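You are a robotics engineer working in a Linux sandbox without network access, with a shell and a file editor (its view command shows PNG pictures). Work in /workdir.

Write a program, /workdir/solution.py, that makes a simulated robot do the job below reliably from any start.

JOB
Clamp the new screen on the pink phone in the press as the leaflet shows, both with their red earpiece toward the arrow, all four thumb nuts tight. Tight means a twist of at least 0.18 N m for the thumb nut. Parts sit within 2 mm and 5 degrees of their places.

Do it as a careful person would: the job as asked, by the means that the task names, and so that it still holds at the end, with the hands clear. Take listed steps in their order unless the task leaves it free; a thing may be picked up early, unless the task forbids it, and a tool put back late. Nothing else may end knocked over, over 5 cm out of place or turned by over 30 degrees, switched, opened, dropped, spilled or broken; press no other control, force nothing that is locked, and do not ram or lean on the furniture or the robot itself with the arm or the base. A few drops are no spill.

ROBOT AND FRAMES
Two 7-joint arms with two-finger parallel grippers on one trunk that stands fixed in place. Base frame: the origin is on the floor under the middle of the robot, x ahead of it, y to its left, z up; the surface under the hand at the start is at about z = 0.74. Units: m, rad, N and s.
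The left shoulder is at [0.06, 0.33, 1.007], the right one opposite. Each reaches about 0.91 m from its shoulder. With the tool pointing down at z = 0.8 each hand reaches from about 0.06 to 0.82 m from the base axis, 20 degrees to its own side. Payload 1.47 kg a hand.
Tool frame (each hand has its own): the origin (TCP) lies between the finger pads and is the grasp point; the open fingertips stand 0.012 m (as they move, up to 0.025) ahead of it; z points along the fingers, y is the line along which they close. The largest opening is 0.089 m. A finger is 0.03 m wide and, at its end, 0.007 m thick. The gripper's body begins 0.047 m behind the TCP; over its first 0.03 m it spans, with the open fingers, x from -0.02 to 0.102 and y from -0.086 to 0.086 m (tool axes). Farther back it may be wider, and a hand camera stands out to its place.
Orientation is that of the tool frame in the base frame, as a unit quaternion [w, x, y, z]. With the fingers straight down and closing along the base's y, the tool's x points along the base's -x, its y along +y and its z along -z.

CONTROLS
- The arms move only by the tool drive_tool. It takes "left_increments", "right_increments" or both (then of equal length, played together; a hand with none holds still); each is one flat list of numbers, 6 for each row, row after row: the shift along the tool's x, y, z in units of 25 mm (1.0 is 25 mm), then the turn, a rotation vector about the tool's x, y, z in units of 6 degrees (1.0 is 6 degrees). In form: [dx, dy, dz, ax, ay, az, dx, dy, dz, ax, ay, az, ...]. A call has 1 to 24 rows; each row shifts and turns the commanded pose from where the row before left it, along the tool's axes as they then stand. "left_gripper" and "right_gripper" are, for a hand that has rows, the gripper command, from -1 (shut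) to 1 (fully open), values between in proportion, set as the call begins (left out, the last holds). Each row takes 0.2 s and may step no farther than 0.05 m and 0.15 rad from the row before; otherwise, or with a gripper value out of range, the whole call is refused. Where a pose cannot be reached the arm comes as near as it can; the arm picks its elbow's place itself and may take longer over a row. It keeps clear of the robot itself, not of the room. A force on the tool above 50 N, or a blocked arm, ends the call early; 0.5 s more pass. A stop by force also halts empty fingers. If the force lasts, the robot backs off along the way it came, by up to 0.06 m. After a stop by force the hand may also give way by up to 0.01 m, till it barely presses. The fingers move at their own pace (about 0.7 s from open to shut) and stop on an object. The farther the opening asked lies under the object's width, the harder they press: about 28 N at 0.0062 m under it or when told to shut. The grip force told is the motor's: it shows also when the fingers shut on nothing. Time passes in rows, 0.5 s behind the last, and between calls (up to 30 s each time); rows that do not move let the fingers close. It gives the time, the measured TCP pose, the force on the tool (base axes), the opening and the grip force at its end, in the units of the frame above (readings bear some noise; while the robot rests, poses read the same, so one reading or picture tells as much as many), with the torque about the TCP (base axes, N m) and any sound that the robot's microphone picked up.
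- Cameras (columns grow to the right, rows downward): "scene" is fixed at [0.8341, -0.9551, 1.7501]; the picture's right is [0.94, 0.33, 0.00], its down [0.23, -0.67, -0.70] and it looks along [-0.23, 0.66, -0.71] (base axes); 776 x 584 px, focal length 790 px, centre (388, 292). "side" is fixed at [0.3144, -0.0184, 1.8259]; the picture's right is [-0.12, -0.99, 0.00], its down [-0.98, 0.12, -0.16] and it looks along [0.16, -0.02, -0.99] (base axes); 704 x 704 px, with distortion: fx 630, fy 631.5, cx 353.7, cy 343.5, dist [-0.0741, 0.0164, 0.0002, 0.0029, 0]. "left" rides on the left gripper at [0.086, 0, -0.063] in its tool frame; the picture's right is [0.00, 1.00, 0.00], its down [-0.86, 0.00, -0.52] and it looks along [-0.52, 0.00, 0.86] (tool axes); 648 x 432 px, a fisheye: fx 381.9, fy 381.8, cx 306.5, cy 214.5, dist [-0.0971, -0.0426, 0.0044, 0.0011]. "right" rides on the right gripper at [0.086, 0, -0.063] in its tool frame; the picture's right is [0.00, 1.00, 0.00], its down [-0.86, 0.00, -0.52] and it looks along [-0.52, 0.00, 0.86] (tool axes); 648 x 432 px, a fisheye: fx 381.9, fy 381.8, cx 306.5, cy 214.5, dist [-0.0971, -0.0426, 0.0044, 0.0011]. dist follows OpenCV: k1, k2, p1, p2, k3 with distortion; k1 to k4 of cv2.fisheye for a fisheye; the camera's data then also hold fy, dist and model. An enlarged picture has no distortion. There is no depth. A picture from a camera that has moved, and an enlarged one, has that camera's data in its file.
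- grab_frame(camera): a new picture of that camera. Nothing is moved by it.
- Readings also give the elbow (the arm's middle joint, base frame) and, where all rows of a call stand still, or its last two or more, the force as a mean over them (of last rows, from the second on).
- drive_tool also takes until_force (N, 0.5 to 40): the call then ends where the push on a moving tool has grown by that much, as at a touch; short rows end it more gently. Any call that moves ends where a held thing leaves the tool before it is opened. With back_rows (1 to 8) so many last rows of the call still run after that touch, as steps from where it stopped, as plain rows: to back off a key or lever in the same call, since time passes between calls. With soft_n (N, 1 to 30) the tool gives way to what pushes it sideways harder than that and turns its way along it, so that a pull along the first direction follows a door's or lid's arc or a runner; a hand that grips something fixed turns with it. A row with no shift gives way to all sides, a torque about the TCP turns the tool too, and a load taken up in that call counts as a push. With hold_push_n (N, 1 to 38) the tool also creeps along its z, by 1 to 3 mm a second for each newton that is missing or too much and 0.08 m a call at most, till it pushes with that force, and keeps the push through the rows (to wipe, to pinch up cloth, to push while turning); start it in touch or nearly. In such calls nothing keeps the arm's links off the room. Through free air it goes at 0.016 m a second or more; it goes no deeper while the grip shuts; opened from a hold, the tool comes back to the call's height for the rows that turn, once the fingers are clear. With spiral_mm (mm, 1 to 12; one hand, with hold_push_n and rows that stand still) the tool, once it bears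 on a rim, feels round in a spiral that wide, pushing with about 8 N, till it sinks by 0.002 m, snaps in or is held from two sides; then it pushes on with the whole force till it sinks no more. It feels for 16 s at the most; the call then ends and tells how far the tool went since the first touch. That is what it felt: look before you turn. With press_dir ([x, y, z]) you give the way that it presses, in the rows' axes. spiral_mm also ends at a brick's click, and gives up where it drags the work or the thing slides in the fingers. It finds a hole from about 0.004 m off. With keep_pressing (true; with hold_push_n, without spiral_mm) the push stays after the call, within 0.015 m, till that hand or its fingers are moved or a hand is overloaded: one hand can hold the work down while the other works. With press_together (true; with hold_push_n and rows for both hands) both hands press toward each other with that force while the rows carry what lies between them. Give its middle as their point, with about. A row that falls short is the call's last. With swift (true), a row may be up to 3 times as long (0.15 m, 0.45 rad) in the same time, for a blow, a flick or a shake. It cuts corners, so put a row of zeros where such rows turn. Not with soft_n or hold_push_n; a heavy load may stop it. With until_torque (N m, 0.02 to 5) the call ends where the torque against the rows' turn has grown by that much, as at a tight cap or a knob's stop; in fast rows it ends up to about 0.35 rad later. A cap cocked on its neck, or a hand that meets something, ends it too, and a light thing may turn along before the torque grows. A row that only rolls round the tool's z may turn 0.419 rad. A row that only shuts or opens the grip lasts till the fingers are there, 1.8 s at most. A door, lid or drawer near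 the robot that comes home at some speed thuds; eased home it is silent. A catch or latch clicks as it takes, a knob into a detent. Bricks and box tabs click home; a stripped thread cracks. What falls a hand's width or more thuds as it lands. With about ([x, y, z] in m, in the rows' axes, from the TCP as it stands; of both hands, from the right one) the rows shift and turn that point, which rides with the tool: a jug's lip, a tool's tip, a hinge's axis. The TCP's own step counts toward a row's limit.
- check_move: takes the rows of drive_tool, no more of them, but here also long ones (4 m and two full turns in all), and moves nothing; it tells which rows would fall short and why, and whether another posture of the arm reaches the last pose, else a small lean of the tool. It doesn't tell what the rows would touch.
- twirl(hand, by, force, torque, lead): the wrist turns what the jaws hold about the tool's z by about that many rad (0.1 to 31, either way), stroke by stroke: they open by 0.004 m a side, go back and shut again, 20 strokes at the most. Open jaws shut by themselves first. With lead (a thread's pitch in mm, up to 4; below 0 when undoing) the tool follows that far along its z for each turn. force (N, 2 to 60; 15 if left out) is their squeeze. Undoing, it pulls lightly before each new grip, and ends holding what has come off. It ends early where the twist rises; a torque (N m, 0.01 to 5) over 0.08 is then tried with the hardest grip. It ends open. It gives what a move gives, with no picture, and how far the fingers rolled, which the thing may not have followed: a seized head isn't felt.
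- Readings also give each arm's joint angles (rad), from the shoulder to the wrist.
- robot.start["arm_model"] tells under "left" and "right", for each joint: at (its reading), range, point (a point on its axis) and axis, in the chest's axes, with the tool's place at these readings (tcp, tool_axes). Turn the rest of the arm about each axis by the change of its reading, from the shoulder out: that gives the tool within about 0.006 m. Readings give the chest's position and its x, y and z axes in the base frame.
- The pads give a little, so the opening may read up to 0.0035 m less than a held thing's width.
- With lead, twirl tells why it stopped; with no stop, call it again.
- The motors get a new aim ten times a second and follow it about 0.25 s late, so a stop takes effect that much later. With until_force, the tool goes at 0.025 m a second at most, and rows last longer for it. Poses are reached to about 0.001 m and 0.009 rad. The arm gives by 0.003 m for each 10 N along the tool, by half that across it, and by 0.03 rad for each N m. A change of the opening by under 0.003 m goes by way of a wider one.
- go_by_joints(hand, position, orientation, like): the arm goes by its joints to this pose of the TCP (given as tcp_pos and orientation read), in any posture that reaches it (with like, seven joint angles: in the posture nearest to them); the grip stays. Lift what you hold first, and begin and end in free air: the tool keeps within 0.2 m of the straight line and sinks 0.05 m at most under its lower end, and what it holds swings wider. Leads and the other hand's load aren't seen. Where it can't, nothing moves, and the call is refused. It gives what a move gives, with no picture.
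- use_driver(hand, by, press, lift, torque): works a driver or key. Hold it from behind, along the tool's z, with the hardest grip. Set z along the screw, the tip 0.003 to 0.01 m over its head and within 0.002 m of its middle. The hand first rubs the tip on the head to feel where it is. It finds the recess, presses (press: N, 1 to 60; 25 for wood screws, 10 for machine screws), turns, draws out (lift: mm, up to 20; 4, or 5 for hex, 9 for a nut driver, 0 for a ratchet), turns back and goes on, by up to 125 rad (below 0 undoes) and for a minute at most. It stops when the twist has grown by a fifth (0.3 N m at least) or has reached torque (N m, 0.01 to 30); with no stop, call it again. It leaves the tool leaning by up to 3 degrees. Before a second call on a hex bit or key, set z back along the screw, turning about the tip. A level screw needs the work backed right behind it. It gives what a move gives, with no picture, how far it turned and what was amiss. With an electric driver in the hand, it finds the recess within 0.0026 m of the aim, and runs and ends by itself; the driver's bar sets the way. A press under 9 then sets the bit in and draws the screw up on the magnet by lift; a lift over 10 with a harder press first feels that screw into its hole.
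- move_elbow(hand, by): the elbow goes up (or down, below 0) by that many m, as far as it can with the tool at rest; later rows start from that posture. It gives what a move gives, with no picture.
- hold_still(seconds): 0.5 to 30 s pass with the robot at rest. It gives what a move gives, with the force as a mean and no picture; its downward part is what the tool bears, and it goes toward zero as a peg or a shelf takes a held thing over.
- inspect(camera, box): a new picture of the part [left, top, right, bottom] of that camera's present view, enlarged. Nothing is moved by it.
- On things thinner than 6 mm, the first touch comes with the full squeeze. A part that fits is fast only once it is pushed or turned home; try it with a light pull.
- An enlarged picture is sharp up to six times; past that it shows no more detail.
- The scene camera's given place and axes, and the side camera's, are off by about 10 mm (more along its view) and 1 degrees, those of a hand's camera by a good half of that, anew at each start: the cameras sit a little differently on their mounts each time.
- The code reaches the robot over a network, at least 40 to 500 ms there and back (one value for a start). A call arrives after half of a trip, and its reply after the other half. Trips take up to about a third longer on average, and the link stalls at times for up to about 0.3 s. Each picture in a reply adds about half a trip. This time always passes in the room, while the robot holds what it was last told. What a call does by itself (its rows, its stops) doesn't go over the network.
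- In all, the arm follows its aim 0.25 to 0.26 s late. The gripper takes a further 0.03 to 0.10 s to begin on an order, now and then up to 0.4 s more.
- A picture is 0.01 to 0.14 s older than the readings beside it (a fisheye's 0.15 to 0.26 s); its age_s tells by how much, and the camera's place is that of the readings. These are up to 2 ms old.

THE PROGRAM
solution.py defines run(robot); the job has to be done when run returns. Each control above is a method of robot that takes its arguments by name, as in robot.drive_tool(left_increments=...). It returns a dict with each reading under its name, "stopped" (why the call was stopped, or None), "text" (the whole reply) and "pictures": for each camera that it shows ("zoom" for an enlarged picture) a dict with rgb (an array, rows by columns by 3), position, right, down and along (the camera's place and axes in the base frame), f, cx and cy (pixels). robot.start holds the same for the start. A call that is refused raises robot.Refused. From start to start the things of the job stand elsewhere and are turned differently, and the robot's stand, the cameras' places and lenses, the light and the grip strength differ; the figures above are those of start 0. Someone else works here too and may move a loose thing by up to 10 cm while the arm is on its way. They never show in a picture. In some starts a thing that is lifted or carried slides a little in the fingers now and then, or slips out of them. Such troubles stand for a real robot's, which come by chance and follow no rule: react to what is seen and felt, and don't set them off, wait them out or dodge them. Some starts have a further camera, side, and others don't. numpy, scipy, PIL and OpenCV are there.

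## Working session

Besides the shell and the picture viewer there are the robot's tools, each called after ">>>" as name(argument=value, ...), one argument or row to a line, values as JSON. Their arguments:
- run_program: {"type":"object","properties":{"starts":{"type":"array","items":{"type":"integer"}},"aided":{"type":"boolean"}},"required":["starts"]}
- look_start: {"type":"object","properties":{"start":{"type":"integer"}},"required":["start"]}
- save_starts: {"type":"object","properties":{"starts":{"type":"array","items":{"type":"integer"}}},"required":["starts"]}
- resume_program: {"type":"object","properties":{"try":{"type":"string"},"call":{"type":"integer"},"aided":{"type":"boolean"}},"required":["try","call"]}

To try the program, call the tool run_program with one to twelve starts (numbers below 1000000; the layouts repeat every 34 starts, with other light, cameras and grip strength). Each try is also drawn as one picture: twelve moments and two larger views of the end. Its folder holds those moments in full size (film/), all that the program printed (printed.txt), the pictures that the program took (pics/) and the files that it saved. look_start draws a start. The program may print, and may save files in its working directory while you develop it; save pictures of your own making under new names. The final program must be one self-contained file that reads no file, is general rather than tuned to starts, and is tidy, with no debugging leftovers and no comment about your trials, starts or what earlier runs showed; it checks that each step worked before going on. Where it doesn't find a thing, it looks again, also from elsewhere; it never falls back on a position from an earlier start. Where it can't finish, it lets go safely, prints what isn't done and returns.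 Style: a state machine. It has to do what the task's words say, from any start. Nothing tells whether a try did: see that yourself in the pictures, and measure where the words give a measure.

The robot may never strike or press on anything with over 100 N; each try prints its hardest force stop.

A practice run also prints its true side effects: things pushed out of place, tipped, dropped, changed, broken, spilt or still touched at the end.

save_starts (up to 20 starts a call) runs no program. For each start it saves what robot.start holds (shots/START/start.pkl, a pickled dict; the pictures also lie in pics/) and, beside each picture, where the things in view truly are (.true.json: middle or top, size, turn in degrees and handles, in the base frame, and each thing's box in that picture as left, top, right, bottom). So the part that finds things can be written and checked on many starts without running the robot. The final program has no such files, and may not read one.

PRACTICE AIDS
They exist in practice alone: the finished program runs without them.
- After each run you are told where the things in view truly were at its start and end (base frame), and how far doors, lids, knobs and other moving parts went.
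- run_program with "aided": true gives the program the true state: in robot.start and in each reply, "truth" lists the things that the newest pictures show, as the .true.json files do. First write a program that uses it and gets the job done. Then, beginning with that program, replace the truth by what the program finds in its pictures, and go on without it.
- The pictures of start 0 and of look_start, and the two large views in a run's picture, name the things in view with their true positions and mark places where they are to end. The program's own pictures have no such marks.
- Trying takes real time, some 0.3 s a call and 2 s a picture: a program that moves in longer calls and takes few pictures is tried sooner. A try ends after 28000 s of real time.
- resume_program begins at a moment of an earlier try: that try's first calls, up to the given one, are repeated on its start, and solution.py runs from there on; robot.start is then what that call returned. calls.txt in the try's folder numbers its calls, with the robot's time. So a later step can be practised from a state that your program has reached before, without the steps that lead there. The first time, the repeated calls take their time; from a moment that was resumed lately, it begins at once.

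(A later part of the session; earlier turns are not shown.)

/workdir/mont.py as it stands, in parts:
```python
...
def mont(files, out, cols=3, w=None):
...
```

View /workdir/v/a.png

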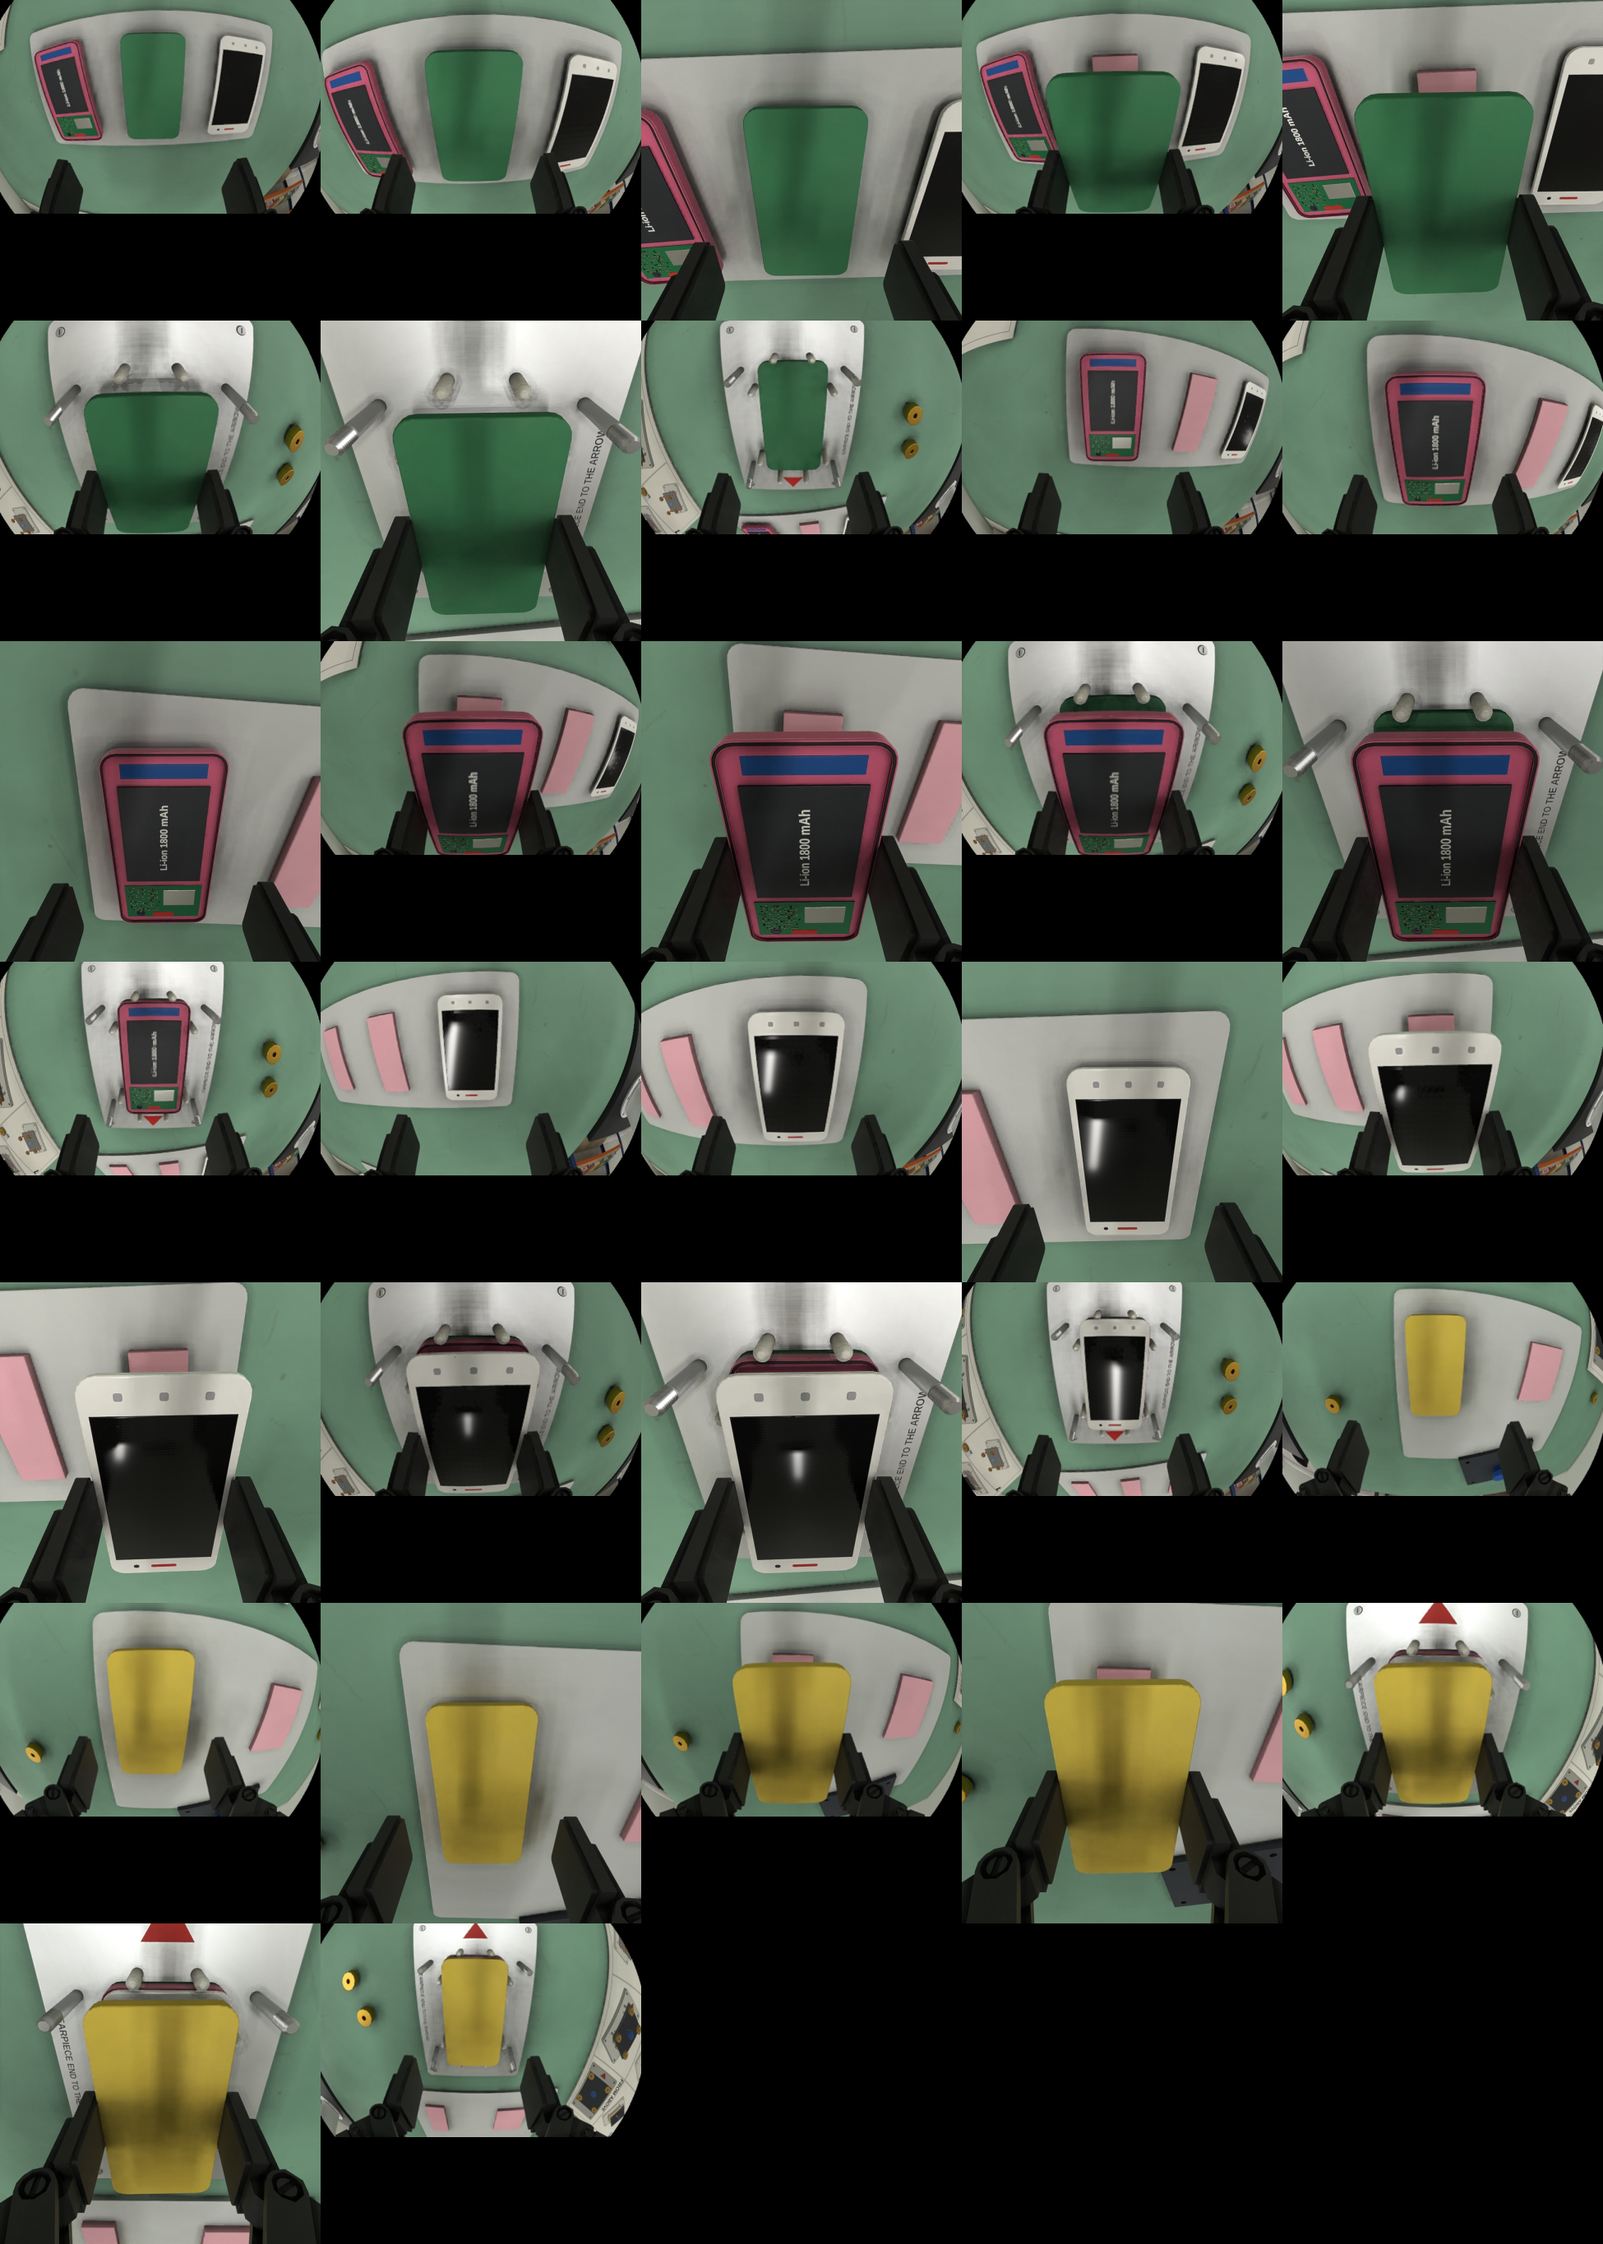

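```bash
cd /workdir && python3 - <<'E'
import pickle,mont
ims=[]
for r in ('007','008'):
    L=pickle.load(open(f'runs/{r}_start0/log.pkl','rb'))
    print([t[0] for t in L])
    ims+=[list(g['pictures'].values())[0]['rgb'][...,::-1] for tag,h,r,g in L]
mont.mont(ims,'v/a.png',5,380)
E
```

```text
['plate high', 'plate hover', 'plate hover', 'plate held', 'plate held', 'plate over', 'plate over']
['plate over', 'plate over', 'plate down', 'plate down', 'plate placed', 'nut', 'nut held', 'nut over', 'nut down']
```

View /workdir/v/a.png

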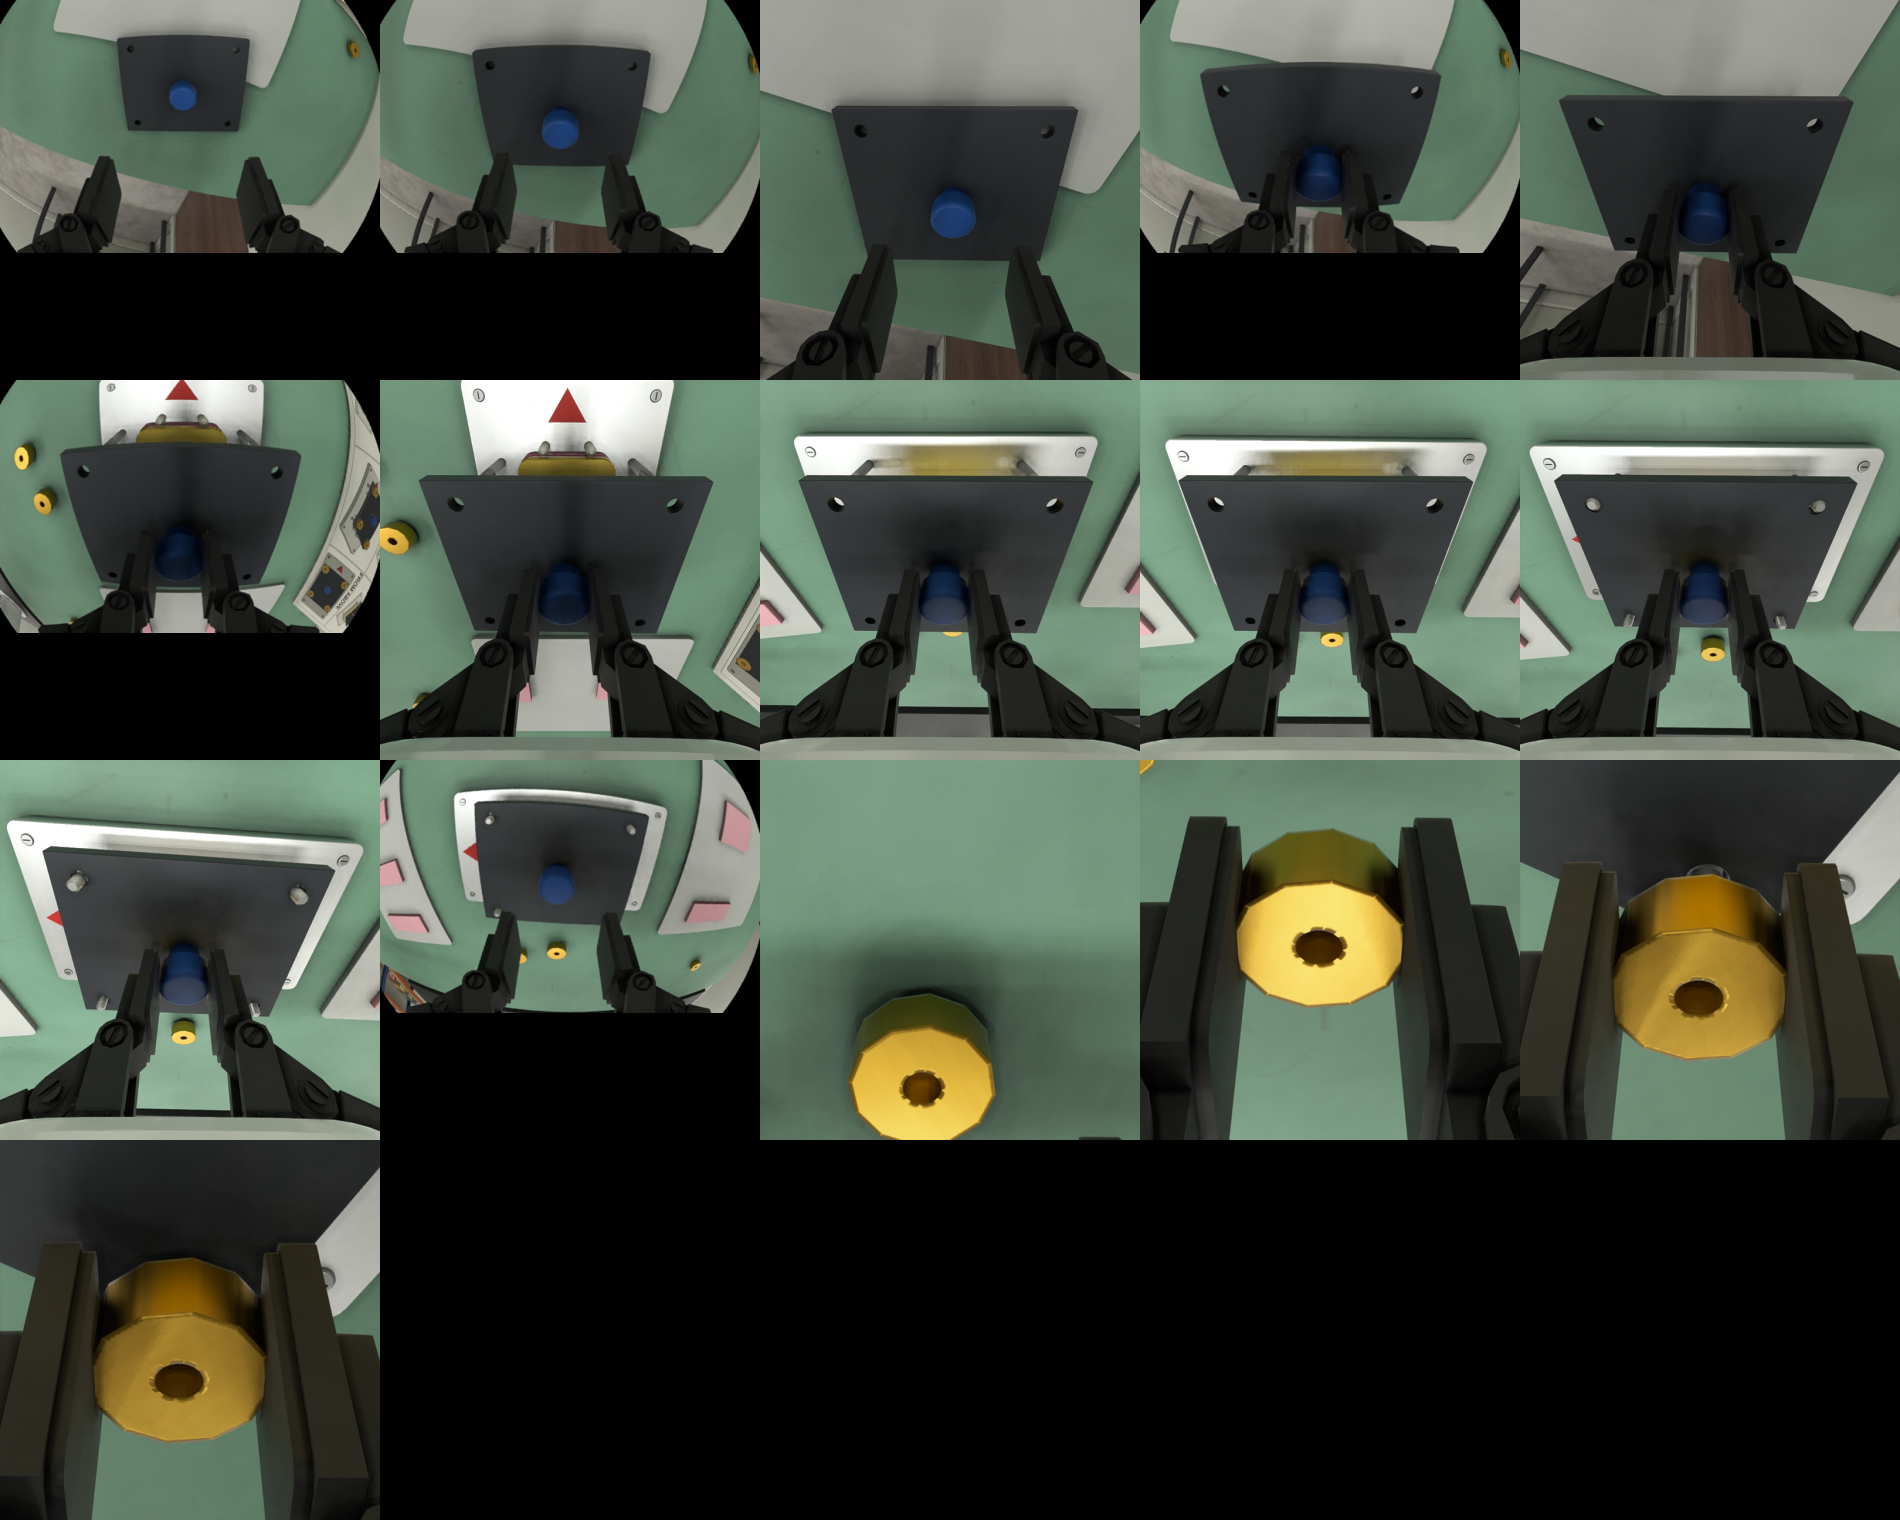

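```bash
cd /workdir && python3 - <<'E'
import pickle,cv2,mont,numpy as np,json
np.set_printoptions(suppress=True,precision=2,linewidth=220)
import matplotlib; matplotlib.use('Agg')
import matplotlib.pyplot as plt
E
python3 - <<'E'
import pickle,cv2,mont,numpy as np,json
P=[];C=[]
for s in range(17):
    st=pickle.load(open(f'/workdir/shots/{s}/start.pkl','rb'))
    for c in ('left','right'):
        im=st['pictures'][c]['rgb'].astype(np.float32)
        px=im[20:330:4,100:520:4].reshape(-1,3)
        m=(px[:,1]>1.1*px[:,0])&(px[:,1]>1.03*px[:,2])
        t=np.median(px[m],0)
        n=cv2.GaussianBlur(im,(0,0),0.7)/t*[0.77,1,0.885]
        g=np.abs(cv2.Sobel(n,-1,1,0)).sum(2)+np.abs(cv2.Sobel(n,-1,0,1)).sum(2)
        ok=(g<0.6)&(n.sum(2)>0.1); ok[:,:70]=0; ok[:,560:]=0
        P.append(n[ok])
P=np.vstack(P).astype(np.float32)
u=np.log((P[:,0]+.05)/(P[:,1]+.05)); v=np.log((P[:,2]+.05)/(P[:,1]+.05)); b=P.max(1)
def plot(x,y,x0,x1,y0,y1):
    W=np.full((800,900,3),255,np.uint8)
    i=np.clip(((y1-y)/(y1-y0)*800).astype(int),0,799); j=np.clip(((x-x0)/(x1-x0)*900).astype(int),0,899)
    W[i,j]=np.clip(P*135,0,235)[:,::-1]
    for a in np.arange(np.ceil(x0*5)/5,x1,0.2):
        k=int((a-x0)/(x1-x0)*900); cv2.line(W,(k,0),(k,800),(200,200,200)); cv2.putText(W,f'{a:.1f}',(k,795),0,0.4,(0,0,0))
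    for a in np.arange(np.ceil(y0*5)/5,y1,0.2):
        k=int((y1-a)/(y1-y0)*800); cv2.line(W,(0,k),(900,k),(200,200,200)); cv2.putText(W,f'{a:.1f}',(0,k),0,0.4,(0,0,0))
    return W
mont.mont([plot(u,v,-1,1.4,-1.4,1),plot(u,b,-1,1.4,0,2.2)],'/workdir/v/a.png',2)
E
```

```text
Traceback (most recent call last):
  File "<stdin>", line 3, in <module>
ModuleNotFoundError: No module named 'matplotlib'
```

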